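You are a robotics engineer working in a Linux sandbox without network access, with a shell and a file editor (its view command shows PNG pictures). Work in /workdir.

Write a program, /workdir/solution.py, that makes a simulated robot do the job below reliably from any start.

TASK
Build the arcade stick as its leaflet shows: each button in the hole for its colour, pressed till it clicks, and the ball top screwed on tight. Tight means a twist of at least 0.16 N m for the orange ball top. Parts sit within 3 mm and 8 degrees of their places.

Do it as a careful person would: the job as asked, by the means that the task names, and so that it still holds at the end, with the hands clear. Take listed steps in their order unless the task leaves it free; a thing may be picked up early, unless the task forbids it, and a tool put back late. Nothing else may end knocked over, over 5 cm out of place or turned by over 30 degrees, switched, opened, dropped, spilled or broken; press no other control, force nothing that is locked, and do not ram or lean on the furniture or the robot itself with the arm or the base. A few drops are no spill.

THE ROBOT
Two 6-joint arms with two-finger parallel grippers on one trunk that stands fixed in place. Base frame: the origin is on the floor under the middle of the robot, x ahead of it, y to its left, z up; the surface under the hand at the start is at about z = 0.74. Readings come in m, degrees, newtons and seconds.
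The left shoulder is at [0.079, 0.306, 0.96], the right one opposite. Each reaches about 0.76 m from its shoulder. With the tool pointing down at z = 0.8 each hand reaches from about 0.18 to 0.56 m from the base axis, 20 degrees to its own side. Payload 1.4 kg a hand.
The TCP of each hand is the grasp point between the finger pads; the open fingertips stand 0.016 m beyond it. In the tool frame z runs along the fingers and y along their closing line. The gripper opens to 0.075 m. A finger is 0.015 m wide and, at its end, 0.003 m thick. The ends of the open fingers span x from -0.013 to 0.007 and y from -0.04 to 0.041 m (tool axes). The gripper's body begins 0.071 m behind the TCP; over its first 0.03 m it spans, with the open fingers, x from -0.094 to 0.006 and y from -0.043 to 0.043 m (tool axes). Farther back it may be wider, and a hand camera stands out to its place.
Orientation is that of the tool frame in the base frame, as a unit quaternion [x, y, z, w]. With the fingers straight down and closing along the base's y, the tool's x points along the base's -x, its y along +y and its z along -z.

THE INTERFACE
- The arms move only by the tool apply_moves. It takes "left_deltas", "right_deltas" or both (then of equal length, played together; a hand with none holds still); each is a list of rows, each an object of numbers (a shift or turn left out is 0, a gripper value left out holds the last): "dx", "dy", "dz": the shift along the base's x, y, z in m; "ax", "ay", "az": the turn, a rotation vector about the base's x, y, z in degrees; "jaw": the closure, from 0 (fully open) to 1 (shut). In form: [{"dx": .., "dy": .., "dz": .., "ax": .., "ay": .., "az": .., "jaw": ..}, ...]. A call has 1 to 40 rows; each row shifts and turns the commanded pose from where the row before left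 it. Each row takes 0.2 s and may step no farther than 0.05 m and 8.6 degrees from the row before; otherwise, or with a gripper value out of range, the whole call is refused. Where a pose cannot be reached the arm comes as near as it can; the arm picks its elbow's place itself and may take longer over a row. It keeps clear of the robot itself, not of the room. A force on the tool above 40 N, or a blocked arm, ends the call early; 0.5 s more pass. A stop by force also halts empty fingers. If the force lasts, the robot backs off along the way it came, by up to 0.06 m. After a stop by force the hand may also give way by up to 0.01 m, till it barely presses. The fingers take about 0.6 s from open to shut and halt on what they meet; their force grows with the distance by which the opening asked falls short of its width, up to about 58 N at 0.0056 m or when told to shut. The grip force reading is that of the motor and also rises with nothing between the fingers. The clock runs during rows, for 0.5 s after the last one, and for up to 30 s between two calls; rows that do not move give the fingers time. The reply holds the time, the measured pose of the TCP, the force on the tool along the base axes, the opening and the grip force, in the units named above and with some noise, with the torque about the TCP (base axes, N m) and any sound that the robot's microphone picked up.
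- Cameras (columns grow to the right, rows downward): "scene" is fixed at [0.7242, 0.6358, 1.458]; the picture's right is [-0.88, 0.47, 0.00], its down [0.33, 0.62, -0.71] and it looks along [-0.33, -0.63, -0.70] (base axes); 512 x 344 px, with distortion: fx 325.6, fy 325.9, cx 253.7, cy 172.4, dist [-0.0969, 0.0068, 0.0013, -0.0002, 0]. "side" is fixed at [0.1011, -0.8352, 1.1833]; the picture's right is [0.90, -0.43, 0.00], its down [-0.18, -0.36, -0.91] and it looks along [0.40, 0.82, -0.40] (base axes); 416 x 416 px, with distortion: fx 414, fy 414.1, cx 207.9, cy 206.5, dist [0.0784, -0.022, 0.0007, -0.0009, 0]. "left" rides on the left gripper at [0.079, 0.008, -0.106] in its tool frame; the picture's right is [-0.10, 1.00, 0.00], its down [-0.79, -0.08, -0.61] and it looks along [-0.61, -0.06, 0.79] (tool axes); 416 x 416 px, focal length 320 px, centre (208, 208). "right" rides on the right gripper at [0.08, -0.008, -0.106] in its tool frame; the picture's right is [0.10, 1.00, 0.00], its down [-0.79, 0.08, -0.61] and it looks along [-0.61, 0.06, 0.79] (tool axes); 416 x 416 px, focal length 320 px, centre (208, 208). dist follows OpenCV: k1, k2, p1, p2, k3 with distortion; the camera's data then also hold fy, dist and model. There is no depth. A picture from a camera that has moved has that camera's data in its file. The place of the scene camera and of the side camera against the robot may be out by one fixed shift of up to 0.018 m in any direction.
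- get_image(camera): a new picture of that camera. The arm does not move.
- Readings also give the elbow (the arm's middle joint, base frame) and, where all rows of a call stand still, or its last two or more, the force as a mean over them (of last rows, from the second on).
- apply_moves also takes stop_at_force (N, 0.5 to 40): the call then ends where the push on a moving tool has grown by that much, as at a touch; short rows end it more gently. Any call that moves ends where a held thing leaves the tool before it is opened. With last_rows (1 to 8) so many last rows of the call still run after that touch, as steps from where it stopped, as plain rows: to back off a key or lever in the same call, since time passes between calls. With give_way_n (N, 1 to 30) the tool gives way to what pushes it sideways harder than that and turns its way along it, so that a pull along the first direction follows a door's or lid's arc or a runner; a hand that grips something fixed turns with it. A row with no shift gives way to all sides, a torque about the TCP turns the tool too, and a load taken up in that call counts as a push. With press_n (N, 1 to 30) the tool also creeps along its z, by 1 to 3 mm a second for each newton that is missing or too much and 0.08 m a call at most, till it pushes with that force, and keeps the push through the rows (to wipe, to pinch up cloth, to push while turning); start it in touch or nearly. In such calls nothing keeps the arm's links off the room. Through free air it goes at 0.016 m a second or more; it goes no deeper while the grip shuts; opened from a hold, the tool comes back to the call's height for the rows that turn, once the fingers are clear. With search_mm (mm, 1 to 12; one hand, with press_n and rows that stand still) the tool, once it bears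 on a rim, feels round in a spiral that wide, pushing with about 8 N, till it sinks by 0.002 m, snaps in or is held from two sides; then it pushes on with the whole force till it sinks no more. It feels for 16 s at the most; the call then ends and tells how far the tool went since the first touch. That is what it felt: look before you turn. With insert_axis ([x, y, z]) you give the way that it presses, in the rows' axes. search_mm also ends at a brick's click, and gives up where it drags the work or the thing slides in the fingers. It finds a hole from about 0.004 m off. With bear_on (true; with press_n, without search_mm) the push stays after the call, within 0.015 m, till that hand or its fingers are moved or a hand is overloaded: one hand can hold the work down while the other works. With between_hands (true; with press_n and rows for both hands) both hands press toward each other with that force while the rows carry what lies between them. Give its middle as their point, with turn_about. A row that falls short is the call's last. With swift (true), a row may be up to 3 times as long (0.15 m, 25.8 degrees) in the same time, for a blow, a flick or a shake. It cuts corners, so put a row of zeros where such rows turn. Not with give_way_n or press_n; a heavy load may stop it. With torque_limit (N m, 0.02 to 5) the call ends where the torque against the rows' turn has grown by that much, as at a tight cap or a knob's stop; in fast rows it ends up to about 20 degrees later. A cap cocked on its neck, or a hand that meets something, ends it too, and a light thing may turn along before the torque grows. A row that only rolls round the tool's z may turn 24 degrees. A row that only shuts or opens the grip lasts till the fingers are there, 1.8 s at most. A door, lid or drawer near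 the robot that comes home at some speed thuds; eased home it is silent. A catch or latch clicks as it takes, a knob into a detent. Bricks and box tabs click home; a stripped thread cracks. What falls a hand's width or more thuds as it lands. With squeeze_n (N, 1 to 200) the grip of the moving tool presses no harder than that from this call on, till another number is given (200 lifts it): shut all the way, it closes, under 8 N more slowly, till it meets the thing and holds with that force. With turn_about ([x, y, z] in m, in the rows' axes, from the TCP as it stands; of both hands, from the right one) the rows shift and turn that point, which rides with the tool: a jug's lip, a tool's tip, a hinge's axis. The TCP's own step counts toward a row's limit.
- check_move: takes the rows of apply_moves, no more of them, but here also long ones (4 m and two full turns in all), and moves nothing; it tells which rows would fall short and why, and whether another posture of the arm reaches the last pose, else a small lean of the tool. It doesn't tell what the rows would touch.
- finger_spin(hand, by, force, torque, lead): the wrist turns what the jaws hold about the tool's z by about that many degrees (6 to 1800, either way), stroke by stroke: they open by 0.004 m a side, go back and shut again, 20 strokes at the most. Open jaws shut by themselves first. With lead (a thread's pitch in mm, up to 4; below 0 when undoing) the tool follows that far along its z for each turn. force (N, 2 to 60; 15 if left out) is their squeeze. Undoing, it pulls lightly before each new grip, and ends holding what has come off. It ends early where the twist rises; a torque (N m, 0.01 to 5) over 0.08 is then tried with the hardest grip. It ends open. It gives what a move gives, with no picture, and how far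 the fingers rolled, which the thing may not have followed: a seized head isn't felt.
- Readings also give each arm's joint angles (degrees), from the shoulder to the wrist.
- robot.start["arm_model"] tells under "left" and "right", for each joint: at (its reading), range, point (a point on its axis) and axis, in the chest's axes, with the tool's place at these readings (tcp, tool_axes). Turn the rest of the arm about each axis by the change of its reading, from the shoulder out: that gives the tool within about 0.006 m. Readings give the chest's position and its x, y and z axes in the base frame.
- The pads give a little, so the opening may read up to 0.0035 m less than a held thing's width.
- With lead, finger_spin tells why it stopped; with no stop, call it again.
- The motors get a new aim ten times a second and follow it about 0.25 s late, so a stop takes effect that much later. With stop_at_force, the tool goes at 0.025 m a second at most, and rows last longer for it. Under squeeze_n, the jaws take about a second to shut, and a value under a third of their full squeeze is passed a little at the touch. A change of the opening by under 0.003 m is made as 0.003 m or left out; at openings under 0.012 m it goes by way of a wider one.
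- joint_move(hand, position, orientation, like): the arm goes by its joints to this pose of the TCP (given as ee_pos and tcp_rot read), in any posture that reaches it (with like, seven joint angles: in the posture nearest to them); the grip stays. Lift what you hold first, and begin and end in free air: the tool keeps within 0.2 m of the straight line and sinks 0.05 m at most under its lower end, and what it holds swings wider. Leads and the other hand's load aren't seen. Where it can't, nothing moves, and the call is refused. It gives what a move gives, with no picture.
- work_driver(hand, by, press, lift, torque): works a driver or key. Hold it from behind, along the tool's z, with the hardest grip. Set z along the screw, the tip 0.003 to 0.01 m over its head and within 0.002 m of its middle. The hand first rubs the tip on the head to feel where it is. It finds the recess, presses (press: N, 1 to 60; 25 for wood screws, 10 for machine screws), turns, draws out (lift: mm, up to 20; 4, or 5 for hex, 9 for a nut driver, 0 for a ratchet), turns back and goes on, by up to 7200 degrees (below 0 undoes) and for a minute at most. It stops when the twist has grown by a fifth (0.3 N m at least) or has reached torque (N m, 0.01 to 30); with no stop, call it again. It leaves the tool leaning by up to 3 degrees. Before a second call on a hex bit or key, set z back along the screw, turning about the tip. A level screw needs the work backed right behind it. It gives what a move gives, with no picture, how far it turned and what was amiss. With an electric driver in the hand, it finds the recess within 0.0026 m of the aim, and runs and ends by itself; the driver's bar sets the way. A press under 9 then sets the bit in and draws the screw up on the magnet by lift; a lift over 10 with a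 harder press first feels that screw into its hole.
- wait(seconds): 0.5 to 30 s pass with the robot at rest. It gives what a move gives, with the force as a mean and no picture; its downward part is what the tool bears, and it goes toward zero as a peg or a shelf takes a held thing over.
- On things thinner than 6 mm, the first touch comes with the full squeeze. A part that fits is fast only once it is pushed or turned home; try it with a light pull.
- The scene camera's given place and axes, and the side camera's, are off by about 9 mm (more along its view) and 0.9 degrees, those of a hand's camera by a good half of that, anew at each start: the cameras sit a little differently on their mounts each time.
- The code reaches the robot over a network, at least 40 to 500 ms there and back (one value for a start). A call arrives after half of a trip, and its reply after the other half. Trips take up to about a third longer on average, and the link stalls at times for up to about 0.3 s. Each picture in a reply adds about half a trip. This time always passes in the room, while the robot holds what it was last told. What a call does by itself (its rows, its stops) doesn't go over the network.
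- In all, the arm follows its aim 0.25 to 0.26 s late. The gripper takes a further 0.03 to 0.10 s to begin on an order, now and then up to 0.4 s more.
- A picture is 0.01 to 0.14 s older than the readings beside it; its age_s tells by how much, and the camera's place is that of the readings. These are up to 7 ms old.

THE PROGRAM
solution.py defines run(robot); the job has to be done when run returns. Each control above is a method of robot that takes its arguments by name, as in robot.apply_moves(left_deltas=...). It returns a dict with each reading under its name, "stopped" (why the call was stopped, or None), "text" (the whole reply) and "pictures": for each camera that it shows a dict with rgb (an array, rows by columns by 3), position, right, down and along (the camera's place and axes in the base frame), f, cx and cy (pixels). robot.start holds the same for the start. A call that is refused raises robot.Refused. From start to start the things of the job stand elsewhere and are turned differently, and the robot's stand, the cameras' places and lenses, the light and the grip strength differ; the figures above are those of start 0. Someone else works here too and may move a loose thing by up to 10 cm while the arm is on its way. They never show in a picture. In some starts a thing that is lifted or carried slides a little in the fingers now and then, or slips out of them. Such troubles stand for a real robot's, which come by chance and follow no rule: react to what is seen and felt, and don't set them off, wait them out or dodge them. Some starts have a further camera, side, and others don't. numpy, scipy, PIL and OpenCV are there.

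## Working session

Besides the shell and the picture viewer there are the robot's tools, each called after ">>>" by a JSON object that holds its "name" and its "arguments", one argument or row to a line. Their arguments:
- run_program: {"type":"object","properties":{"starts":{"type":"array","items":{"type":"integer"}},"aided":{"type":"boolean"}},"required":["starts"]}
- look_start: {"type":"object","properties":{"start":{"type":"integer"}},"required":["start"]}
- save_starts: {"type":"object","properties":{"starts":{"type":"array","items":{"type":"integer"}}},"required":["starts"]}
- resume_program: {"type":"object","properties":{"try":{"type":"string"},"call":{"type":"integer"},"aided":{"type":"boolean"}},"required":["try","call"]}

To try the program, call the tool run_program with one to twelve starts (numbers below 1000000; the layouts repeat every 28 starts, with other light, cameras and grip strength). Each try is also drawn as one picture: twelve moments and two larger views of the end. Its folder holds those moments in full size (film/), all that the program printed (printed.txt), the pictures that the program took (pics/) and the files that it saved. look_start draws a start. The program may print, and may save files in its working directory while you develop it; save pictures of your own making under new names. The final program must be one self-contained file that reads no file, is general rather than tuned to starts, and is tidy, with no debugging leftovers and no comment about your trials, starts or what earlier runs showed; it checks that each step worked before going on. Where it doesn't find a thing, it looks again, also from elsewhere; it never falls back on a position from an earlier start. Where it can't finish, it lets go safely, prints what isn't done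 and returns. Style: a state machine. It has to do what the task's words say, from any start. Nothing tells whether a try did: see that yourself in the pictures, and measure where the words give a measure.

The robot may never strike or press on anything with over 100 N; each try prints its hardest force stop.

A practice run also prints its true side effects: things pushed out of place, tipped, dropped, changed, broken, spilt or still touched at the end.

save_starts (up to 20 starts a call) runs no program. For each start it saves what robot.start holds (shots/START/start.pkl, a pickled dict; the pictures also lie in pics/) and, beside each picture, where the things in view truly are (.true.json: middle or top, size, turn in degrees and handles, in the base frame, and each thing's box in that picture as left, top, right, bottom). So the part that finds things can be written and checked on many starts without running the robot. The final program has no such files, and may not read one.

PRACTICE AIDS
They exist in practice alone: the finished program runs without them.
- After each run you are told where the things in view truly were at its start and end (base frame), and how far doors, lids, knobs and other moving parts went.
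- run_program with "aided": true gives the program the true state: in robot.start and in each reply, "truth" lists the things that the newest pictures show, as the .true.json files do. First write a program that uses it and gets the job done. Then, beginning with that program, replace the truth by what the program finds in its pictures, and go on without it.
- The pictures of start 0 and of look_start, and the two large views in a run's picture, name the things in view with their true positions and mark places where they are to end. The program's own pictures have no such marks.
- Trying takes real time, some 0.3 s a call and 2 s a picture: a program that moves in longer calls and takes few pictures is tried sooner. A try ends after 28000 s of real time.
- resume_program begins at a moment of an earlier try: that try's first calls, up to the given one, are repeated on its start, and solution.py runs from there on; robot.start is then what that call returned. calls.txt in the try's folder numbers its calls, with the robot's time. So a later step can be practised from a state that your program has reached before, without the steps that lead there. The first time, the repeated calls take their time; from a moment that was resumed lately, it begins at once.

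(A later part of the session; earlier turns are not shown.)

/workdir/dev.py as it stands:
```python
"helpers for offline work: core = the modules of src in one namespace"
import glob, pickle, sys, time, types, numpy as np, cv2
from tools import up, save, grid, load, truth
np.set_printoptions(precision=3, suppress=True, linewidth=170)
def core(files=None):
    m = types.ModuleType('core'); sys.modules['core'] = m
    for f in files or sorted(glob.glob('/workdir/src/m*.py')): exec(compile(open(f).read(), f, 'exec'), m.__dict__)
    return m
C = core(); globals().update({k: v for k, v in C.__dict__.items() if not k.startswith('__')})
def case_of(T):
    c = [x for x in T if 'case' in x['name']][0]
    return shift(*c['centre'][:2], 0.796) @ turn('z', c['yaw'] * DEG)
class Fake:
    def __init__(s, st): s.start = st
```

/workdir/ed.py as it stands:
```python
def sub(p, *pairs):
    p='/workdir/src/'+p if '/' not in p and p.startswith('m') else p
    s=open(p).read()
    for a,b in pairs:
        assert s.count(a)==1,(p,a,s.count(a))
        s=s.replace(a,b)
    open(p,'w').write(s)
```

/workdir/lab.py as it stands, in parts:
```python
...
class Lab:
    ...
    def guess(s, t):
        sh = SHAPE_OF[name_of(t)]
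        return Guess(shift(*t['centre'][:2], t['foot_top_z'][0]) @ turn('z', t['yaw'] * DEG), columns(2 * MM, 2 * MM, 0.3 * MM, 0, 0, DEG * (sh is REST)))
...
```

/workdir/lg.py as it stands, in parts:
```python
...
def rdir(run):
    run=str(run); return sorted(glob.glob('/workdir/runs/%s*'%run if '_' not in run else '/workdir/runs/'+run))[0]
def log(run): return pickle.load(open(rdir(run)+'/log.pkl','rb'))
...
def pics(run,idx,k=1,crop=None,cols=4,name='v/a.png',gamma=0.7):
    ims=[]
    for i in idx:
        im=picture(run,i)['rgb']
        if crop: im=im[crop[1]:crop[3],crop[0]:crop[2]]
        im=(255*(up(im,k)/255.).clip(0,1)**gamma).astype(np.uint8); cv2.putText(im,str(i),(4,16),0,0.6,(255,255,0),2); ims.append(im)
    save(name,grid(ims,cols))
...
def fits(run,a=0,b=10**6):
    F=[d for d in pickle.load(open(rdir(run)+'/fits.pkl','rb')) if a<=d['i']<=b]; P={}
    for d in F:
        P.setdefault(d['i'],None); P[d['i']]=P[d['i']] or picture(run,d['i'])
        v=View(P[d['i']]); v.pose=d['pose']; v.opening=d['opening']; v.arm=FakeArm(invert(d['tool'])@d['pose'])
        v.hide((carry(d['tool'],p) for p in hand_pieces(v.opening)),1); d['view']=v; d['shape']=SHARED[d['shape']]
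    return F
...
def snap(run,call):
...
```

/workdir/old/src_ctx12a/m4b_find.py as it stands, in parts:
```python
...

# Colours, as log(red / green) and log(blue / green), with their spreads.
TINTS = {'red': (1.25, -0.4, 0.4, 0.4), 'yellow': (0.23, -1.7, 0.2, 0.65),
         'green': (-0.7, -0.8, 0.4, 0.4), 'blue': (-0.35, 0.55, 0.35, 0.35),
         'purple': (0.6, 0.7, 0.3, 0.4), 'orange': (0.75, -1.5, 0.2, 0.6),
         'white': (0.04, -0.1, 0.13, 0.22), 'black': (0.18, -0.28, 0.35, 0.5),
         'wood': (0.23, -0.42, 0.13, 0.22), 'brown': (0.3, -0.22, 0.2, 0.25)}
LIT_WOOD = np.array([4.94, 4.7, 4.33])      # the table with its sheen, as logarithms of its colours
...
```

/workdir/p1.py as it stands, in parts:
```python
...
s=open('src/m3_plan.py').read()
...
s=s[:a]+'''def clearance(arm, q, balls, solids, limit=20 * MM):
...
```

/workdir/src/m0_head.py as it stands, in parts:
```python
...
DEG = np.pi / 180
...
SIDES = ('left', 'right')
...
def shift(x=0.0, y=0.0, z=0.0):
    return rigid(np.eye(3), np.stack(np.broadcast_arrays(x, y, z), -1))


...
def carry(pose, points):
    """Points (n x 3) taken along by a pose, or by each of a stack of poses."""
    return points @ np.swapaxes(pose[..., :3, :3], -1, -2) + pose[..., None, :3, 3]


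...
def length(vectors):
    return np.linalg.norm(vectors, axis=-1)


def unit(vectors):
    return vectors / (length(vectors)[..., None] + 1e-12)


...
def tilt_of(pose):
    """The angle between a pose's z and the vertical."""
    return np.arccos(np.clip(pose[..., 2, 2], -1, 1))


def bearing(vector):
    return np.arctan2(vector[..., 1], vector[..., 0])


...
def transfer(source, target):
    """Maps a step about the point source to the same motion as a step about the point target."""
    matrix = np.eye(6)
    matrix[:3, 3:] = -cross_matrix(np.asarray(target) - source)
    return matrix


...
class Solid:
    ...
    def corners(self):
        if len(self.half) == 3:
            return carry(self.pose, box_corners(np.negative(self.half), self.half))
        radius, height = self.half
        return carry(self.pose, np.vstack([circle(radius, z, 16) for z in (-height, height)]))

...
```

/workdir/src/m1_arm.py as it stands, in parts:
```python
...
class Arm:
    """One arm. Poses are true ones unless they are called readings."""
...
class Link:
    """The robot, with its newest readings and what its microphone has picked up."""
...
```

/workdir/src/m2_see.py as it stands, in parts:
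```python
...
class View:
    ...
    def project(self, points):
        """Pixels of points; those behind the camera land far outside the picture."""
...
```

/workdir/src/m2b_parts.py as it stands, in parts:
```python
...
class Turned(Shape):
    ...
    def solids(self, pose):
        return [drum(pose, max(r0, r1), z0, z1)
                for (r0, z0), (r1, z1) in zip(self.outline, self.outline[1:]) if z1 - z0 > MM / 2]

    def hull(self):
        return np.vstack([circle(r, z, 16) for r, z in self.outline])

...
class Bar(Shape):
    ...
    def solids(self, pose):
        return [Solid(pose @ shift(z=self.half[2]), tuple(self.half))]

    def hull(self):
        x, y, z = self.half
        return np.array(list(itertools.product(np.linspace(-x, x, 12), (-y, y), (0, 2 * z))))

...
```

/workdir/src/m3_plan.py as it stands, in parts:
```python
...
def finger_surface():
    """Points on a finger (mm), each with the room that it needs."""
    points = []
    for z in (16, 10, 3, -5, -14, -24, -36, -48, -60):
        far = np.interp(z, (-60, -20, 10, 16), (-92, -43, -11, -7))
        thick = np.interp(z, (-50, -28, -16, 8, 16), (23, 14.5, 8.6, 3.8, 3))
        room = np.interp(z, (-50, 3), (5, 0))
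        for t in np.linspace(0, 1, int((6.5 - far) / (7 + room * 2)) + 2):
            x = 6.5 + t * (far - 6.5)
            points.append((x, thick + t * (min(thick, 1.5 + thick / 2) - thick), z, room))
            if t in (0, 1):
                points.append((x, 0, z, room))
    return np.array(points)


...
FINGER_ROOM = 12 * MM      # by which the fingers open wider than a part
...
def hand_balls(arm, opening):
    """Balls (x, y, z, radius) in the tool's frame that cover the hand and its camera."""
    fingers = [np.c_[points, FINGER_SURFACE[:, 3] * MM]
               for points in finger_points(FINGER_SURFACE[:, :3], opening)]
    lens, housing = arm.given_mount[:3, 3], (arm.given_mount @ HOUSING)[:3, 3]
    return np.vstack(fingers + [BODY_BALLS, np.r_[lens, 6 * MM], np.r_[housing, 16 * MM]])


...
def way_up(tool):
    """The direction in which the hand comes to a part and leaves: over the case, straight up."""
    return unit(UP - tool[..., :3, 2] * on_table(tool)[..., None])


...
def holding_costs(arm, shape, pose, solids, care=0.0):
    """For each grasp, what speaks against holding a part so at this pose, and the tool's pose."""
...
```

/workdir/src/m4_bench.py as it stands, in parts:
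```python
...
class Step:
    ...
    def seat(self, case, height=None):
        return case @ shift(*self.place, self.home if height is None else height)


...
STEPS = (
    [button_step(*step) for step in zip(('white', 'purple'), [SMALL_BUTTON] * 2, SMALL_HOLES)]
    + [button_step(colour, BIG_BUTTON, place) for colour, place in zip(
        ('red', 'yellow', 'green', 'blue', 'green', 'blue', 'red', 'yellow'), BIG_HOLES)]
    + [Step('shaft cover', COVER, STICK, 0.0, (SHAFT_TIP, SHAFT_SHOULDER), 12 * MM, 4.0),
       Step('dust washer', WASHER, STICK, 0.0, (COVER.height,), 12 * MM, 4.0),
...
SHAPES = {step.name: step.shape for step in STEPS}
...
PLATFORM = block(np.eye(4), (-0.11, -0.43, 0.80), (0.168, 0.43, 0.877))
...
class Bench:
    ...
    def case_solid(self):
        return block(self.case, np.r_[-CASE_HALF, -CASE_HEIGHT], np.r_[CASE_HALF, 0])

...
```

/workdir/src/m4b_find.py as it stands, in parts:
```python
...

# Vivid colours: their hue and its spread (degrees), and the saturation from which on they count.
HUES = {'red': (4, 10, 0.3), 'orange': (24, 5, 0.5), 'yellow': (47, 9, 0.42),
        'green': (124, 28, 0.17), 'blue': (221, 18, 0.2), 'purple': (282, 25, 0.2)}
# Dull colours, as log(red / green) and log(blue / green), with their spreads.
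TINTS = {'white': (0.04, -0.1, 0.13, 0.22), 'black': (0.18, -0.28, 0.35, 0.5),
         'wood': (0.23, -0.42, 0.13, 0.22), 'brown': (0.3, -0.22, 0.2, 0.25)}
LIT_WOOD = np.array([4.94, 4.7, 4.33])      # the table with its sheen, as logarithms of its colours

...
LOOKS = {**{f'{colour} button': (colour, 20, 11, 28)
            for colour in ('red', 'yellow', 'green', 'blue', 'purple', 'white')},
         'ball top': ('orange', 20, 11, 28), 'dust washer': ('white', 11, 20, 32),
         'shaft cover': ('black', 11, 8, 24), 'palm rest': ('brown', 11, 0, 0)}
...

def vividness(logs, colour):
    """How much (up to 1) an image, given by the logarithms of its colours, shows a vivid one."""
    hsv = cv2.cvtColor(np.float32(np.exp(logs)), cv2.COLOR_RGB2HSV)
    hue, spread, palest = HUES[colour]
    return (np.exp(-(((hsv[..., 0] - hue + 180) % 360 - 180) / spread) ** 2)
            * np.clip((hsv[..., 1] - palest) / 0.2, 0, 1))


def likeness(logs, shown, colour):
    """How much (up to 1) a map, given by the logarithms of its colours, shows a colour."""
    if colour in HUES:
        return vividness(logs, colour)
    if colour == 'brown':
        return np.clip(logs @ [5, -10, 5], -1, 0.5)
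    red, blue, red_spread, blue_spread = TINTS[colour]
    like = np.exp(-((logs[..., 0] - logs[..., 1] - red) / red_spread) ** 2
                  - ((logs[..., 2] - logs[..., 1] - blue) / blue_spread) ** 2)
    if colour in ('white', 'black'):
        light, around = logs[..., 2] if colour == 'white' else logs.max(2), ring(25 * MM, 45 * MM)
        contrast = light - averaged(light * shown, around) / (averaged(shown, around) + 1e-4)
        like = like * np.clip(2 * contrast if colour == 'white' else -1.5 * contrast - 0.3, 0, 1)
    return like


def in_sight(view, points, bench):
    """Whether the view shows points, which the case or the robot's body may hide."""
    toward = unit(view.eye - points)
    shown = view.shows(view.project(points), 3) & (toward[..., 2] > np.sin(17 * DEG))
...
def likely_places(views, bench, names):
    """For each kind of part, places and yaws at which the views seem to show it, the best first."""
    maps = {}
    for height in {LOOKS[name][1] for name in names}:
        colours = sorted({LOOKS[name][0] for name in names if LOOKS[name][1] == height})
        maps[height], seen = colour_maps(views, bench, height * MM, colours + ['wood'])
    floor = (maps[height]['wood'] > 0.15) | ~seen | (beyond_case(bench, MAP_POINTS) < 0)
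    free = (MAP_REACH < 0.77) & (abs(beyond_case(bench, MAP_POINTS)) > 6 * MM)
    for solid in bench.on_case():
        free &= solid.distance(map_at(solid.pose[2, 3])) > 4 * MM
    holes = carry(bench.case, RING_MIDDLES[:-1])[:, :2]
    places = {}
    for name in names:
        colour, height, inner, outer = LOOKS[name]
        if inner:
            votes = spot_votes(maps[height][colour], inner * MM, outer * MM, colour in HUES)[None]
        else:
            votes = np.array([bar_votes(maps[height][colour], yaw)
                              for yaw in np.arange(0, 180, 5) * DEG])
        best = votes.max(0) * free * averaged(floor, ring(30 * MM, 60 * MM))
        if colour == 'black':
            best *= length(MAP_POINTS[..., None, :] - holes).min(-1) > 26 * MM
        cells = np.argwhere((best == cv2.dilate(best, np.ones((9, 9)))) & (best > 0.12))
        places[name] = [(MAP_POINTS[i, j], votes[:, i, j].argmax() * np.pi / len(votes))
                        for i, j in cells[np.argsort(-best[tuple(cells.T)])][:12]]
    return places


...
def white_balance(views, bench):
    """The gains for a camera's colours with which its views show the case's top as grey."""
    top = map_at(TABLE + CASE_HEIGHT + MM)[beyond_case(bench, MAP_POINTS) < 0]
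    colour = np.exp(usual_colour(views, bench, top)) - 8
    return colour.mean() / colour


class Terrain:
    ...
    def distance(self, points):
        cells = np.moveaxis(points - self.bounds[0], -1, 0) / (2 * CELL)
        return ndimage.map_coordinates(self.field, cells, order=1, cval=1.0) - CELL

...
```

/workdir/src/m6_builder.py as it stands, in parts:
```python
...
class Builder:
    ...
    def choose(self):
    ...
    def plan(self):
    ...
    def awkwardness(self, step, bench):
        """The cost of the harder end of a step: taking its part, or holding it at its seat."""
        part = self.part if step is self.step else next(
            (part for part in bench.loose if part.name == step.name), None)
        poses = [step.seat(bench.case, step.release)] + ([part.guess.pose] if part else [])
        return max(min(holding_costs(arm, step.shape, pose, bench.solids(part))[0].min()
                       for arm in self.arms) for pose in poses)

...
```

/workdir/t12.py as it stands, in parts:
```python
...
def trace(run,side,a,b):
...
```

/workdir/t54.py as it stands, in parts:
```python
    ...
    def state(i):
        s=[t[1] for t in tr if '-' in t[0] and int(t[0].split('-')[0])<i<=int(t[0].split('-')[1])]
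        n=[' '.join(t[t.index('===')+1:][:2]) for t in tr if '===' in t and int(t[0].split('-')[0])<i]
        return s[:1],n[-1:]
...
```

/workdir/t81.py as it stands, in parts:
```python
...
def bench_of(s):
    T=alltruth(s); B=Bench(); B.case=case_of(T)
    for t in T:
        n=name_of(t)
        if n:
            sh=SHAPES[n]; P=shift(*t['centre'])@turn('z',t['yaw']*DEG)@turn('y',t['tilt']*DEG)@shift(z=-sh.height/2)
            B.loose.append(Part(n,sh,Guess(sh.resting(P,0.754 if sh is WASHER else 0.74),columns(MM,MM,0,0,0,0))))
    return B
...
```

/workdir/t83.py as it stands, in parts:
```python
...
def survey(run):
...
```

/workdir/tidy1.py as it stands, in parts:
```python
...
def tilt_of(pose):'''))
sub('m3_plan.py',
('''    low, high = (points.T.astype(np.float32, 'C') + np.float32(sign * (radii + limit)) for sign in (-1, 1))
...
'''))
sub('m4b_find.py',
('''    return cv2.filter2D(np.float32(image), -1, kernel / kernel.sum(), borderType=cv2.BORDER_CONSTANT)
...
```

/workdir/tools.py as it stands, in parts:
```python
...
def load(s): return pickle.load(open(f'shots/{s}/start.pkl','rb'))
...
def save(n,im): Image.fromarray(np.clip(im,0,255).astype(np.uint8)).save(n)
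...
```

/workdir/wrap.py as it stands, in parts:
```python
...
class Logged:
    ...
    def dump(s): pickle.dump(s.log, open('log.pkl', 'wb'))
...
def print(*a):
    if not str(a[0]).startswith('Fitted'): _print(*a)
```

```bash
cd /workdir && python3 - <<'EOF'
from ed import sub
sub('m4b_find.py',('''        cells = np.argwhere((best == cv2.dilate(best, np.ones((9, 9)))) & (best > 0.12))
''','''        least = 0.25 if colour in HUES else 0.12
        cells = np.argwhere((best == cv2.dilate(best, np.ones((9, 9)))) & (best > least))
'''))
EOF
cat > t89.py <<'EOF'
from t83 import *
def one(run):
    b,V,T=survey(run); bench=b.bench; G={}
    for h in b.hands: G[h.arm.side]=white_balance([v for v in V if v.arm is h.arm][-7:],bench)
    S=pickle.load(open(rdir(run)+'/snaps.pkl','rb'))
    steps=[(int(l.split('-')[0]),l.split('=== ')[1].split(' SET')[0].strip()) for l in open(rdir(run)+'/trace.txt') if '===' in l]
    out=[]
    for d in fits(run):
        if d['state'] not in ('pick','inspect','screw','search'): continue
        name=[n for i,n in steps if i<d['i']][-1]; col=LOOKS[name][0]
        if col not in HUES or d['shape'] not in (SHAPES[name],SHAPES[name].head): continue
        v=d['view']; rgb=v.rgb*G[d['side']]; pts=carry(d['seen'],d['shape'].hull())
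        inside=cv2.fillConvexPoly(0*v.hidden,cv2.convexHull(np.int32(v.project(pts))),1); px=rgb[inside>v.hidden]
        if not len(px): continue
        m=np.median(px,0); out.append((run,d['i'],d['state'],col,d['score'],d['draws'],vividness(np.log(m+8)[None,None],col).item(),m))
    return out
if __name__=='__main__':
    runs=[os.path.basename(r) for k in ('038','044','045') for r in sorted(glob.glob('/workdir/runs/%s_*'%k))]
    with mp.Pool(2) as p: R=sum(p.map(one,runs,1),[])
    pickle.dump(R,open('t89.pkl','wb'))
    for st in ('pick','inspect','screw','search'):
        X=[x for x in R if x[2]==st]; print(st,len(X),np.histogram([x[6] for x in X],[0,0.05,0.15,0.3,0.5,0.8,1.01])[0])
        if st!='search':
            for x in sorted(X,key=lambda x:x[6]):
                if x[6]<0.4: print('  ',x[0],x[1],x[3],'s %.2f d%d v %.2f'%x[4:7],x[7].round())
EOF
time OMP_NUM_THREADS=1 python3 t89.py | cut -c1-100 | head -70
```

```text
pick 1165 [ 88  50  81  98 176 672]
   038_start101 127 purple s 0.41 d30 v 0.00 [34. 28. 32.]
   038_start81 233 blue s 0.53 d30 v 0.00 [ 7.  7. 11.]
   038_start81 235 blue s 0.55 d30 v 0.00 [ 7.  8. 11.]
   038_start81 237 blue s 0.54 d30 v 0.00 [6. 6. 9.]
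   038_start81 239 blue s 0.56 d30 v 0.00 [ 7.  7. 10.]
   038_start81 472 orange s 0.14 d30 v 0.00 [121.  93.  61.]
   038_start84 235 blue s 0.63 d30 v 0.00 [16. 16. 21.]
   038_start84 237 blue s 0.64 d30 v 0.00 [21. 21. 25.]
   038_start91 135 purple s 0.40 d30 v 0.00 [17. 16. 13.]
   038_start91 246 blue s 0.47 d30 v 0.00 [11. 12. 14.]
   038_start91 248 blue s 0.36 d30 v 0.00 [ 9.  8. 10.]
   038_start91 250 blue s 0.39 d30 v 0.00 [11. 10. 12.]
   038_start93 242 blue s 0.49 d30 v 0.00 [10. 10. 14.]
   038_start93 244 blue s 0.57 d30 v 0.00 [10.  9. 13.]
   044_start141 271 blue s 0.62 d30 v 0.00 [13. 14. 19.]
   044_start147 136 purple s 0.42 d30 v 0.00 [21. 20. 18.]
   044_start147 140 purple s 0.41 d30 v 0.00 [25. 23. 19.]
   044_start147 242 blue s 0.40 d30 v 0.00 [7. 7. 9.]
   044_start147 244 blue s 0.43 d30 v 0.00 [7. 7. 9.]
   044_start147 246 blue s 0.44 d30 v 0.00 [ 8.  8. 11.]
   044_start149 247 blue s 0.53 d30 v 0.00 [ 9.  9. 12.]
   044_start149 249 blue s 0.58 d30 v 0.00 [ 9.  8. 10.]
   044_start150 176 yellow s 0.62 d30 v 0.00 [19. 16. 10.]
   045_start153 326 blue s 0.57 d30 v 0.00 [17. 18. 23.]
   045_start154 233 blue s 0.68 d30 v 0.00 [10.  8.  7.]
   045_start154 279 blue s 0.51 d30 v 0.00 [ 9.  9. 12.]
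   045_start154 281 blue s 0.55 d30 v 0.00 [13. 11. 10.]
   045_start154 283 blue s 0.60 d30 v 0.00 [10.  9.  8.]
   045_start156 222 blue s 0.69 d30 v 0.00 [20. 19. 23.]
   045_start156 224 blue s 0.54 d30 v 0.00 [15. 13. 14.]
   045_start156 226 blue s 0.36 d30 v 0.00 [14. 12. 13.]
   045_start157 129 purple s 0.53 d30 v 0.00 [25. 20. 21.]
   045_start159 230 blue s 0.58 d30 v 0.00 [16. 16. 20.]
   045_start160 283 blue s 0.50 d30 v 0.00 [13. 14. 17.]
   038_start88 280 blue s 0.19 d30 v 0.00 [62. 48. 32.]
   045_start152 241 blue s 0.22 d30 v 0.00 [42. 31. 20.]
   038_start78 145 purple s 0.07 d30 v 0.00 [32. 24. 13.]
   044_start142 200 green s 0.22 d30 v 0.00 [61. 46. 30.]
   044_start145 253 green s 0.03 d30 v 0.00 [33. 25. 15.]
   045_start163 201 green s 0.05 d30 v 0.00 [38. 31. 21.]
   038_start84 126 purple s 0.40 d30 v 0.00 [15.  6.  6.]
   045_start153 150 red s 0.24 d30 v 0.00 [118.  93.  64.]
   045_start153 324 blue s 0.69 d30 v 0.00 [19. 20. 26.]
   038_start80 159 purple s 0.42 d30 v 0.00 [18.  8. 10.]
   038_start84 122 purple s 0.68 d30 v 0.00 [24. 10. 13.]
   038_start84 124 purple s 0.47 d30 v 0.00 [18.  7.  9.]
   045_start159 131 purple s 0.46 d30 v 0.00 [23. 10. 14.]
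   044_start149 461 orange s 0.56 d30 v 0.00 [21.  5.  1.]
   045_start159 129 purple s 0.48 d30 v 0.00 [24. 12. 16.]
   038_start84 233 blue s 0.73 d30 v 0.00 [20. 20. 27.]
   044_start133 171 yellow s 0.22 d30 v 0.00 [19. 12.  6.]
   045_start159 133 purple s 0.49 d30 v 0.00 [27. 13. 18.]
   045_start159 135 purple s 0.47 d30 v 0.01 [23. 10. 15.]
   038_start101 400 orange s 0.55 d30 v 0.01 [24.  6.  1.]
   038_start93 453 orange s 0.63 d30 v 0.01 [25.  7.  2.]
   045_start151 446 orange s 0.53 d30 v 0.01 [24.  6.  1.]
   044_start149 130 purple s 0.54 d30 v 0.01 [14.  4.  8.]
   044_start149 132 purple s 0.47 d30 v 0.01 [14.  4.  8.]
   044_start149 459 orange s 0.57 d30 v 0.01 [23.  6.  1.]
   044_start145 181 yellow s 0.65 d30 v 0.01 [27. 16.  6.]
   045_start159 127 purple s 0.49 d30 v 0.01 [37. 20. 27.]
   038_start80 157 purple s 0.50 d30 v 0.01 [21.  8. 13.]
   045_start151 444 orange s 0.51 d30 v 0.01 [28.  7.  1.]
   045_start162 458 orange s 0.66 d30 v 0.01 [23.  6.  1.]
   044_start145 179 yellow s 0.66 d30 v 0.02 [27. 17.  7.]
   045_start157 455 orange s 0.52 d30 v 0.02 [28.  8.  2.]
   038_start80 155 purple s 0.54 d30 v 0.02 [23.  9. 15.]
   038_start91 133 purple s 0.45 d30 v 0.02 [11.  4.  8.]
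   045_start151 442 orange s 0.59 d30 v 0.02 [27.  7.  1.]
real	0m32.300s
user	0m53.231s
sys	0m5.252s
```

```bash
cd /workdir && python3 - <<'EOF'
from ed import sub
sub('m4b_find.py',('''# Vivid colours: their hue and its spread (degrees), and the saturation from which on they count.
HUES = {'red': (4, 10, 0.3), 'orange': (24, 5, 0.5), 'yellow': (47, 9, 0.42),
        'green': (124, 28, 0.17), 'blue': (221, 18, 0.2), 'purple': (282, 25, 0.2)}
# Dull colours, as log(red / green) and log(blue / green), with their spreads.
TINTS = {'white': (0.04, -0.1, 0.13, 0.22), 'black': (0.18, -0.28, 0.35, 0.5),
''','''# Colours, as log(red / green) and log(blue / green), with their spreads.
TINTS = {'red': (1.25, -0.4, 0.4, 0.4), 'yellow': (0.23, -1.7, 0.2, 0.65),
         'green': (-0.7, -0.8, 0.4, 0.4), 'blue': (-0.35, 0.55, 0.35, 0.35),
         'purple': (0.6, 0.7, 0.3, 0.4), 'orange': (0.75, -1.5, 0.2, 0.6),
         'white': (0.04, -0.1, 0.13, 0.22), 'black': (0.18, -0.28, 0.35, 0.5),
'''),('''LIT_WOOD = ''','''# Under a sheen, a vivid colour keeps its hue: that, its spread (degrees) and the least saturation.
HUES = {'red': (4, 10, 0.3), 'orange': (24, 5, 0.5), 'yellow': (47, 9, 0.42),
        'green': (124, 28, 0.17), 'blue': (221, 18, 0.2), 'purple': (282, 25, 0.2)}
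LIT_WOOD = '''),('''def vividness(logs, colour):
    """How much (up to 1) an image, given by the logarithms of its colours, shows a vivid one."""
    hsv = cv2.cvtColor(np.float32(np.exp(logs)), cv2.COLOR_RGB2HSV)
    hue, spread, palest = HUES[colour]
    return (np.exp(-(((hsv[..., 0] - hue + 180) % 360 - 180) / spread) ** 2)
            * np.clip((hsv[..., 1] - palest) / 0.2, 0, 1))


''',''),('''    if colour in HUES:
        return vividness(logs, colour)
''',''),('''    if colour in HUES:
        return vividness(logs[None, None], colour).item() > 0.15
''',''),('''        like = like * np.clip(2 * contrast if colour == 'white' else -1.5 * contrast - 0.3, 0, 1)
''','''        like = like * np.clip(2 * contrast if colour == 'white' else -1.5 * contrast - 0.3, 0, 1)
    if colour in HUES:
        hue, spread, palest = HUES[colour]
        hsv = cv2.cvtColor(np.float32(np.exp(logs)), cv2.COLOR_RGB2HSV)
        by_hue = np.exp(-(((hsv[..., 0] - hue + 180) % 360 - 180) / spread) ** 2)
        like = np.maximum(like, by_hue * np.clip((hsv[..., 1] - palest) / 0.2, 0, 1))
'''),("least = 0.25 if colour in HUES else 0.12","least = 0.22 if colour in HUES else 0.12"))
EOF
python3 lint.py; time OMP_NUM_THREADS=1 python3 t84.py | cut -c1-330
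```

```text
unused globals {'run', '_', 'button_step'}
unused attrs set()
unused methods set()
long [] trailing [] lines 2728 blank3 0
red button     0 median 0.83 low 0.62(start12 f0.9) 0.67(start159 f0.9) 0.68(start152 f0.9) 0.71(start162 f0.9) | false med 0.14 [(0.3, 'start81', array([-0.07 ,  0.615])), (0.32, 'start147', array([-0.085,  0.61 ])), (0.32, 'start150', array([0.15, 0.06])), (0.3, 'start158', array([0.115, 0.31 ]))]
yellow button  0 median 0.79 low 0.41(start18 f0.9) 0.47(start158 f0.9) 0.51(start102 f0.9) 0.55(start21 f1.0) | false med 0.08 [(0.42, 'start18', array([0.17, 0.27])), (0.42, 'start102', array([0.17, 0.27])), (0.2, 'start150', array([ 0.5  , -0.075])), (0.39, 'start158', array([0.17 , 0.275]))]
green button   0 median 0.86 low 0.59(start97 f0.8) 0.60(start41 f0.8) 0.61(start153 f0.8) 0.63(start69 f0.8) | false med 0.08 [(0.19, 'start41', array([ 0.61 , -0.175])), (0.15, 'start83', array([ 0.59, -0.32])), (0.21, 'start91', array([ 0.595, -0.285])), (0.18, 'start147', array([ 0.515, -0.175]))]
blue button    0 median 0.89 low 0.63(start54 f0.9) 0.66(start147 f0.8) 0.66(start53 f0.8) 0.67(start81 f0.8) | false med 0.08 [(0.33, 'start26', array([ 0.175, -0.23 ])), (0.29, 'start54', array([ 0.18 , -0.235])), (0.18, 'start91', array([ 0.545, -0.155])), (0.2, 'start147', array([ 0.54 , -0.155]))]
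purple button  0 median 0.87 low 0.58(start147 f0.7) 0.59(start91 f0.7) 0.79(start143 f1.0) 0.80(start52 f0.9) | false med 0.04 [(0.19, 'start33', array([ 0.555, -0.03 ])), (0.19, 'start48', array([ 0.555, -0.085])), (0.19, 'start91', array([ 0.545, -0.105])), (0.21, 'start160', array([ 0.555, -0.09 ]))]
ball top       0 median 0.77 low 0.62(start147 f1.0) 0.63(start78 f0.8) 0.64(start9 f0.9) 0.67(start149 f0.9) | false med 0.17 [(0.36, 'start18', array([0.12 , 0.295])), (0.39, 'start51', array([0.125, 0.115])), (0.48, 'start101', array([-0.095,  0.605])), (0.39, 'start162', array([ 0.585, -0.045]))]
real	0m50.363s
user	1m34.058s
sys	0m4.763s
```

```bash
cd /workdir && grep -v colour runs/045_start161/trace.txt | cut -c1-220 | sed -n 18,45p; cat t79.py; python3 lg.py calls 045_start161 165 180 | cut -c1-260
```

```text
146-155 pick 5s 0.83/0.8 0.82/1.0 0.82/1.1 
155-163 bring 6s 0.62/1.3 0.62/0.9 0.62/0.9 
163-164 inspect 1s 0.81/0.8 0.84/3.5 
164-168 press 2s  
168-168 choose 0s  === yellow button 
168-168 plan 1s  left cost 12.7 lean 25 direct
168-174 pick 3s 0.72/1.2 0.72/1.8 SETBACK the hand does not get at the yellow button
174-177 recover 1s  SETBACK the left arm falls short
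177-180 recover 1s  SETBACK the left arm falls short
180-183 recover 1s  SETBACK the left arm falls short
183-186 recover 1s  SETBACK the left arm falls short
186-189 recover 1s  SETBACK the left arm falls short
189-192 recover 1s  SETBACK the left arm falls short
192-195 recover 1s  SETBACK the left arm falls short
195-198 recover 1s  SETBACK the left arm falls short
198-201 recover 1s  SETBACK the left arm falls short
201-205 finish 1s  
from lg import *
for call in (168,211):
  b=snap('038_start77',call); arm=b.hands[0].arm; b.choose(); part=b.part; arm.shunned=[]
  print(call,b.bench.case[:2,3],bearing(b.bench.case[:3,0])/DEG, part.place, part.guess.pose[:3,2])
  B=hand_balls(arm,part.shape.width+FINGER_ROOM); S=b.bench.solids(part)
  for lean in (15,20,25,30):
    for head in (-25,-10,5,20):
      t=tool_pose([0.183,0.307,0.774],head*DEG,-lean*DEG)
      R=np.array([shift(*way_up(t)*h)@t for h in (0,0.02,0.05)]); P=carry(R,B[:,:3])
      D=np.array([(s.distance(P)-B[:,3]).min(0) for s in S]); o=np.argsort(D.min(1))[:2]
      print(lean,head,'%.1f'%posture_costs(arm,t[None],part.shape.width+FINGER_ROOM,S)[0],[(type(S[k]).__name__[0]+('case' if getattr(S[k],'half',(0,))[0]==0.15 else 'plat' if S[k] is PLATFORM else str(k)),round(D[k].min()*1e3,1),(B[D[k].argmin()]*1e3).round().tolist()) for k in o])
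165 l 2 d [ -0.1  -0.7 -22.9] jaw 1.00 p [375.8 393.  847.9] F [-0.6, -0.4, 0.5] Tz -0.04 w 0.0
166 l 9 d [ -0.6  -0.6 -21.7]  p [375.4 392.7 826.3] F [0.5, -0.6, 0.8] Tz -0.01 w 0.0
167 l 13 d [0.5 0.7 1.6]  p [373.7 392.  825.2] F [0.7, 0.8, 0.6] Tz 0.0 w 0.0 heard: snap
168 l 6 d [-1.3 -0.6 34. ]  p [373.8 391.4 857.5] F [0.5, -0.7, -0.1] Tz -0.01 w 0.0
169 l 20 d [-180.7  -89.4  -33.1] jaw 0.39 p [193.4 302.3 826.8] F [1.3, 0.3, -0.2] Tz 0.0 w 46.1
170 get_image
171 l 13 d [ -4.7   2.8 -31.3]  p [189.2 304.1 796.7] F [-0.3, -0.1, 1.0] Tz -0.01 w 46.1
172 get_image
173 l 8 d [ -4.3   3.4 -19.1]  p [186.1 307.6 790.6] F [-2.7, -5.1, 18.8] Tz -0.62 w 45.7
174 get_image
175 l 1 d [ 1.9 -1.  13.9]  p [185.5 307.4 791.9] F [0.4, 0.1, 0.3] Tz -0.01 w 46.1
176 l 1 d [0. 0. 0.] jaw 0.39 p [185.5 307.4 791.9] F [1.1, 0.7, -0.5] Tz -0.02 w 46.1
177 l 6 d [ 0.3 -0.3 81.4]  p [184.7 307.9 797.8] F [-0.2, -1.1, -0.8] Tz -0.01 w 46.1 left hand out of reach, approached as far as the arm can: row 2 (row 2: the arm would meet the robot's body; short by 0.009 m and 0.0 degrees)
178 l 1 d [0. 0. 0.]  p [184.7 307.9 797.8] F [0.1, 0.1, -1.5] Tz 0.01 w 46.1
179 l 1 d [0. 0. 0.] jaw 0.39 p [184.7 307.9 797.8] F [-0.4, -0.4, -0.1] Tz 0.03 w 46.1
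180 l 6 d [ 0.9 -0.1 80.1]  p [184.7 307.9 797.8] F [-0.6, -0.1, 0.0] Tz 0.0 w 46.1 left hand out of reach, approached as far as the arm can: row 2 (row 2: the arm would meet the robot's body; short by 0.016 m and 0.0 degrees)
```

```bash
cd /workdir && cat > t90.py <<'EOF'
from lg import *
b=snap('045_start161',168); L=b.L; arm=b.hands[0].arm
for x in L[1:174]: b.link.state.update(x[2])
r=L[173][2]; F=np.array(r['left_wrist_force']); T=np.array(r['left_ft_torque']); print(F,T,'r',np.cross(F,T)/(F@F), 'along',unit(F), T@unit(F))
pose=arm.pose; print(pose.round(3), b.bench.case[:2,3], bearing(b.bench.case[:3,0])/DEG, (arm.q/DEG).round())
B=hand_balls(arm,arm.opening); P=carry(pose,B[:,:3]); S=b.bench.solids(b.part)
D=np.array([s.distance(P)-B[:,3] for s in S])
for k in np.argsort(D.min(1))[:4]:
    j=D[k].argmin(); print(k,getattr(S[k],'half',0),round(D[k].min()*1e3,1),(B[j]*1e3).round(),(P[j]-pose[:3,3]).round(3))
print([t for t in L[172][2]['truth'] if 'case' in t['name'] or 'yellow' in t['name']], b.part.place)
print(b.bench.case_solid().corners()[1::2].round(3))
pics('045_start161',[170,172,174],k=1,cols=3)
EOF
python3 t90.py
```

```text
[-2.7 -5.1 18.8] [-0.12 -2.18 -0.62] r [ 0.114 -0.01   0.014] along [-0.137 -0.259  0.956] -0.010881887378921712
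[[-0.814  0.443 -0.377  0.187]
 [ 0.397  0.897  0.197  0.306]
 [ 0.425  0.011 -0.905  0.786]
 [ 0.     0.     0.     1.   ]] [0.364 0.374] -40.67988016596197 [ 10.  26. 136.  45.  96. -16.]
49 (np.float64(0.15), np.float64(0.1), np.float64(0.028)) 2.0 [-92.  36. -60.   5.] [ 0.113 -0.016  0.016]
71 (np.float64(0.139), np.float64(0.43), np.float64(0.03849999999999998)) 3.8 [  7. -31. -14.   2.] [-0.014 -0.028  0.015]
16 (np.float64(0.01255), np.float64(0.0011500000000000035)) 15.9 [-63. -33. -36.   4.] [ 0.05  -0.062  0.006]
17 (np.float64(0.006275), np.float64(0.0003999999999999976)) 16.1 [-63. -33. -36.   4.] [ 0.05  -0.062  0.006]
[{'name': 'grey arcade stick case', 'centre': [0.365, 0.374, 0.789], 'size': [0.3, 0.2, 0.098], 'yaw': -41.0, 'tilt': 0, 'foot_top_z': [0.74, 0.838]}, {'name': 'yellow arcade button', 'centre': [0.158, 0.465, 0.756], 'size': [0.034, 0.034, 0.033], 'yaw': -17.0, 'tilt': 0, 'foot_top_z': [0.74, 0.773]}, {'name': 'yellow arcade button', 'centre': [0.181, 0.309, 0.756], 'size': [0.034, 0.034, 0.033], 'yaw': 46.0, 'tilt': 0, 'foot_top_z': [0.74, 0.773]}] [0.18  0.308 0.763]
[[0.185 0.396 0.796]
 [0.315 0.547 0.796]
 [0.412 0.2   0.796]
 [0.543 0.352 0.796]]
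```

View /workdir/v/a.png

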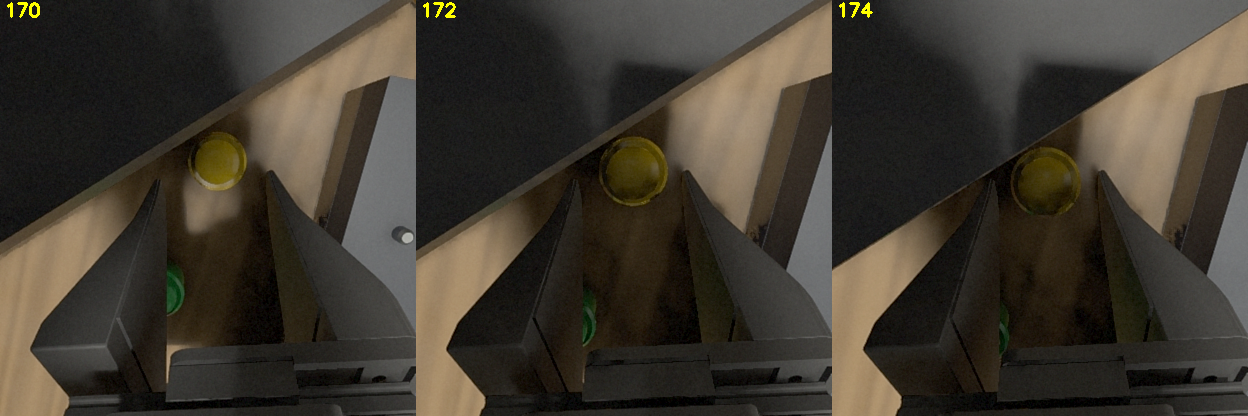

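```bash
cd /workdir && cat t81.py && grep -n "def hand_pieces" -B22 -A22 src/m2_see.py
```

```text
from dev import *
from t9 import alltruth
from multiprocessing import Pool
def name_of(t):
    n = t['name']
    return n.replace('small ', '').replace('arcade ', '') if 'button' in n else next((k for k in ('shaft cover', 'dust washer', 'ball top', 'palm rest') if k in n), None)
def bench_of(s):
    T=alltruth(s); B=Bench(); B.case=case_of(T)
    for t in T:
        n=name_of(t)
        if n:
            sh=SHAPES[n]; P=shift(*t['centre'])@turn('z',t['yaw']*DEG)@turn('y',t['tilt']*DEG)@shift(z=-sh.height/2)
            B.loose.append(Part(n,sh,Guess(sh.resting(P,0.754 if sh is WASHER else 0.74),columns(MM,MM,0,0,0,0))))
    return B
W=np.array([2,5,1.5,1,2,2,1,1,.5,.5,.3,0,.7,.3]); W/=W.sum()
def one(s):
    rng=np.random.default_rng(s); link=Link(Fake(load(s))); arms=[Arm(link,h) for h in SIDES]; out=[]; B0=bench_of(s)
    while len(out)<150:
        B=copy.copy(B0); B.loose=[copy.copy(p) for p in B0.loose]; B.fitted=[]; k=rng.choice(14,p=W)
        for st in STEPS[:k+1]:
            part=min((p for p in B.loose if p.name==st.name),key=lambda p:length(p.place-st.seat(B.case)[:3,3]))
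            if st is not STEPS[k]: B.loose.remove(part); B.fitted.append(st)
        for _ in range(30):
            a=rng.uniform(0,7); pose=shift(*rng.uniform(0.047,0.1)*np.array([np.cos(a),np.sin(a),0]))@part.guess.pose
            if min(x.distance(carry(pose,part.shape.hull())).min() for x in B.things(part))>0.01: break
        else: continue
        c=min(holding_costs(arm,part.shape,pose,B.solids(part))[0].min() for arm in arms); p=pose[:2,3]; kind='ok'
        if c>30:
            far=length(p-ARM_BASES).min()
            free=min(holding_costs(arm,part.shape,pose,ROBOT_BODY)[0].min() for arm in arms)
            kind='far' if far>0.69 and free>30 else 'platform' if free>30 else 'crowded'
            if kind=='crowded':
                for way in np.vstack([circle(f*MM,0,12) for f in (20,36)]):
                    M=B.with_case(dragged(B.case,way))
                    if min(M.case_solid().distance(carry(q.guess.pose if q is not part else pose,q.shape.hull())).min() for q in B.loose)>6*MM and min(holding_costs(arm,part.shape,pose,M.solids(part))[0].min() for arm in arms)<30: kind='slide'; break
        out.append((s,part.name,p,kind))
    return out
if __name__=='__main__':
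    R=sum(Pool(6).map(one,range(28)),[]); pickle.dump(R,open('t81.pkl','wb'))
    print({k:round(v/len(R)*100,1) for k,v in Counter(r[3] for r in R).items()})
    for kind in ('platform','far','crowded'):
        print(kind,Counter(r[0] for r in R if r[3]==kind).most_common(8))
    print(np.percentile([r[2][0] for r in R if r[3]=='platform'],[10,25,50,75,90]))
    print(np.percentile([length(r[2]-ARM_BASES).min() for r in R if r[3]=='far'],[10,25,50,75,90]))
164-            trials = displaced(guess.pose, (x + 1e-3 * np.eye(count + 1, count, -1)) @ doubt.T)
165-            misses = np.concatenate([((view.project(carry(trials, edges.points)) - edges.pixels)
166-                                      * edges.normals).sum(-1) for view, edges in found], 1)
167-            miss, slope = misses[0], (misses[1:] - misses[0]) / 1e-3
168-            weighted = slope / (1 + (miss / scale) ** 2) / max(scale, 0.6) ** 2
169-            information = weighted @ slope.T + np.eye(count)
170-            x = x - np.linalg.solve(information, weighted @ miss + x)
171-        pose = displaced(guess.pose, doubt @ x)
172-    own = guess.doubt.shape[1]
173-    return Fit(displaced(guess.pose, guess.doubt @ x[:own]),
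174-               guess.doubt @ np.linalg.cholesky(np.linalg.inv(information)[:own, :own]), pose,
175-               int((abs(miss) < 0.8).sum()), sum(edges.sought for _, edges in found), length(x))
176-
177-
178-# -- the fingers
179-
180-def finger_points(points, opening):
181-    """Points of a finger (mm; y from its pad outward) for both fingers, in the tool's frame."""
182-    points = np.array(points, float) * MM + [0, opening / 2, 0]
183-    return [points, points * [1, -1, 1]]
184-
185-
186:def hand_pieces(opening):
187-    """Convex pieces that cover the hand as its camera sees it."""
188-    tip = [(6, 0, 15.5), (-6, 0, 15.5), (6, 3, 15), (-6, 3, 15), (-10.6, 0, 10), (6, 8.6, -16),
189-           (6, 0, -16), (-30.3, 0, -20)]
190-    root = [(6, 8.6, -16), (6, 0, -16), (-30.3, 0, -20), (6, 14.5, -28), (6, 24, -50),
191-            (6, 32, -72), (6, -2, -72), (-65, 0, -72)]
192-    body = box_corners((-94, -60, -100), (6, 60, -62)) * MM
193-    return finger_points(tip, opening) + finger_points(root, opening) + [body]
194-
195-
196-FINGER_EDGES = [((-30.3, 0, -20), (-10.6, 0, 10), 14), ((-3, 0, 15), (4, 0, 15), 3),
197-                ((6, 3.8, 8), (6, 8.6, -16), 14), ((5.85, 14.5, -28), (6.3, 23.2, -50), 8)]
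198-
199-
200-def find_finger_edges(view, pose, reach):
201-    """The outline of the dark fingers against what is brighter."""
202-    local = np.vstack([np.linspace(a, b, n) for a, b, n in FINGER_EDGES])
203-    tangents = np.vstack([np.tile(unit(np.subtract(b, a)), (n, 1)) for a, b, n in FINGER_EDGES])
204-    points = np.vstack(finger_points(local, view.opening))
205-    tangents = np.vstack([tangents, tangents * [-1, 1, -1]])
206-    pixels, normals = normals_of(view, carry(pose, points), tangents @ pose[:3, :3].T)
207-    offsets = np.arange(-reach - 1, reach + 1.01, 0.25)
208-    values = profiles(view.grey, pixels, normals, offsets)
```

```bash
cd /workdir && cat > t91.py <<'EOF'
from t81 import *
def one(s):
    link=Link(Fake(load(s))); arms=[Arm(link,h) for h in SIDES]; B=bench_of(s); out=[]
    for st in STEPS:
        part=min((p for p in B.loose if p.name==st.name),key=lambda p:length(p.place-st.seat(B.case)[:3,3]))
        out.append([min(holding_costs(arm,st.shape,pose,B.solids(part))[0].min() for arm in arms) for pose in (part.guess.pose,st.seat(B.case,st.release))])
        B.loose.remove(part); B.fitted.append(st)
    return np.array(out)
if __name__=='__main__':
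    R=np.array(Pool(2).map(one,range(28))); np.save(sys.argv[1],R)
    if len(sys.argv)>2:
        O=np.load(sys.argv[2])
        for s,k,e in np.argwhere((abs(np.minimum(R,99)-np.minimum(O,99))>0.4)|(R>9)): print(s,k,STEPS[k].name,('take','seat')[e],'%.1f -> %.1f'%(O[s,k,e],R[s,k,e]))
EOF
export OMP_NUM_THREADS=1; time python3 t91.py v/c0.npy && python3 - <<'EOF'
from ed import sub
sub('m3_plan.py',('''        thick = np.interp(z, (-50, -28, -16, 8, 16), (23, 14.5, 8.6, 3.8, 3))
        room = np.interp(z, (-50, 3), (5, 0))
''','''        thick = np.interp(z, (-50, -28, -16, 8, 16), (23, 14.5, 8.6, 3.8, 3))
        far_thick = np.interp(z, (-50, -24, 16), (23, 8, 3))
        room = np.interp(z, (-60, -48, 3), (7, 5, 0))
'''),("thick + t * (min(thick, 1.5 + thick / 2) - thick)","thick + t * (far_thick - thick)"))
EOF
python3 t91.py v/c1.npy v/c0.npy
```

```text
7 12 ball top take 11.0 -> 11.1
9 12 ball top take inf -> inf
17 13 palm rest take 9.4 -> 9.4
21 3 yellow button take 5.8 -> 6.7
24 1 purple button take inf -> inf
25 12 ball top take inf -> inf
27 13 palm rest seat inf -> inf
real	0m44.050s
user	1m13.100s
sys	0m3.976s
```

```bash
cd /workdir && cat > t92.py <<'EOF'
from lg import *
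for run,call in (('045_start161',168),('038_start77',168),('044_start105',None),('035_start49',None),('034_start21',None)):
    if call is None: call=[int(l.split('-')[0]) for l in open(rdir(run)+'/trace.txt') if '=== yellow' in l][0]
    b=snap(run,call); b.choose(); part=b.part; arm=b.hands[0].arm
    print(run,part.place,'awk %.1f'%b.awkwardness(b.step,b.bench),end=' ')
    b.slides[b.progress]=9; b.plan(); t=b.transfer.take
    B=hand_balls(arm,part.shape.width+FINGER_ROOM); S=b.bench.solids(part)
    R=np.array([shift(*way_up(t)*h)@t for h in (0,0.02,0.05)]); P=carry(R,B[:,:3])
    D=np.array([(s.distance(P)-B[:,3]).min(0) for s in S]); o=np.argsort(D.min(1))[:2]
    print('cost %.1f lean %.0f head %.0f z %.3f'%(b.transfer.cost,180-tilt_of(t)/DEG,bearing(-t[:3,0])/DEG,t[2,3]),b.transfer.spot is None,[(type(S[k]).__name__[0]+('case' if getattr(S[k],'half',(0,))[0]==0.15 else 'plat' if S[k] is PLATFORM else str(k)),round(D[k].min()*1e3,1),(B[D[k].argmin()]*1e3).round().tolist()) for k in o])
    print('   ',[l.strip()[:110] for l in open(rdir(run)+'/trace.txt') if l.split('-')[0].isdigit() and call<=int(l.split('-')[0])<call+8])
EOF
python3 t92.py
```

```text
045_start161 [0.18  0.308 0.763] awk 8.1 cost 18.4 lean 15 head -26 z 0.776 True [('Splat', np.float64(0.1), [7.0, -45.0, -48.0, 5.0]), ('Scase', np.float64(1.5), [-77.0, 45.0, -48.0, 5.0])]
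    ['168-168 choose 0s  === yellow button', '168-168 plan 1s  left cost 12.7 lean 25 direct', '168-174 pick 3s 0.72/1.2 0.72/1.8 SETBACK the hand does not get at the yellow button', '174-177 recover 1s  SETBACK the left arm falls short']
038_start77 [0.179 0.309 0.762] awk 8.3 cost 18.6 lean 15 head -26 z 0.776 True [('Splat', np.float64(-0.1), [7.0, -45.0, -48.0, 5.0]), ('Scase', np.float64(1.1), [-77.0, 45.0, -48.0, 5.0])]
    ['168-168 choose 0s  === yellow button', '168-168 plan 1s  left cost 11.2 lean 20 direct', '168-171 pick 2s  SETBACK the left arm falls short', '171-174 recover 1s', '174-177 reassess 1s']
044_start105 [0.179 0.309 0.762] awk 7.8 cost 18.1 lean 15 head -26 z 0.776 True [('Splat', np.float64(0.3), [7.0, -45.0, -48.0, 5.0]), ('Scase', np.float64(1.0), [-77.0, 45.0, -48.0, 5.0])]
    ['169-169 choose 0s  === yellow button', '169-169 plan 2s  left cost 13.7 lean 20 direct', '169-180 pick 7s']
035_start49 [0.18  0.309 0.762] awk 7.5 cost 17.8 lean 15 head -26 z 0.776 True [('Splat', np.float64(0.5), [7.0, -45.0, -48.0, 5.0]), ('Scase', np.float64(1.1), [-77.0, 45.0, -48.0, 5.0])]
    ['167-167 choose 0s  === yellow button', '167-167 plan 1s  left cost 6.4 lean 20 direct', '167-178 pick 5s']
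034_start21 [0.18  0.309 0.762] awk 7.4 cost 17.6 lean 15 head -26 z 0.776 True [('Splat', np.float64(0.6), [7.0, -45.0, -48.0, 5.0]), ('Scase', np.float64(0.9), [-77.0, 45.0, -48.0, 5.0])]
    ['169-169 choose 0s  === yellow button', '169-169 plan 1s  left cost 6.5 lean 20 direct', '169-180 pick 5s']
```

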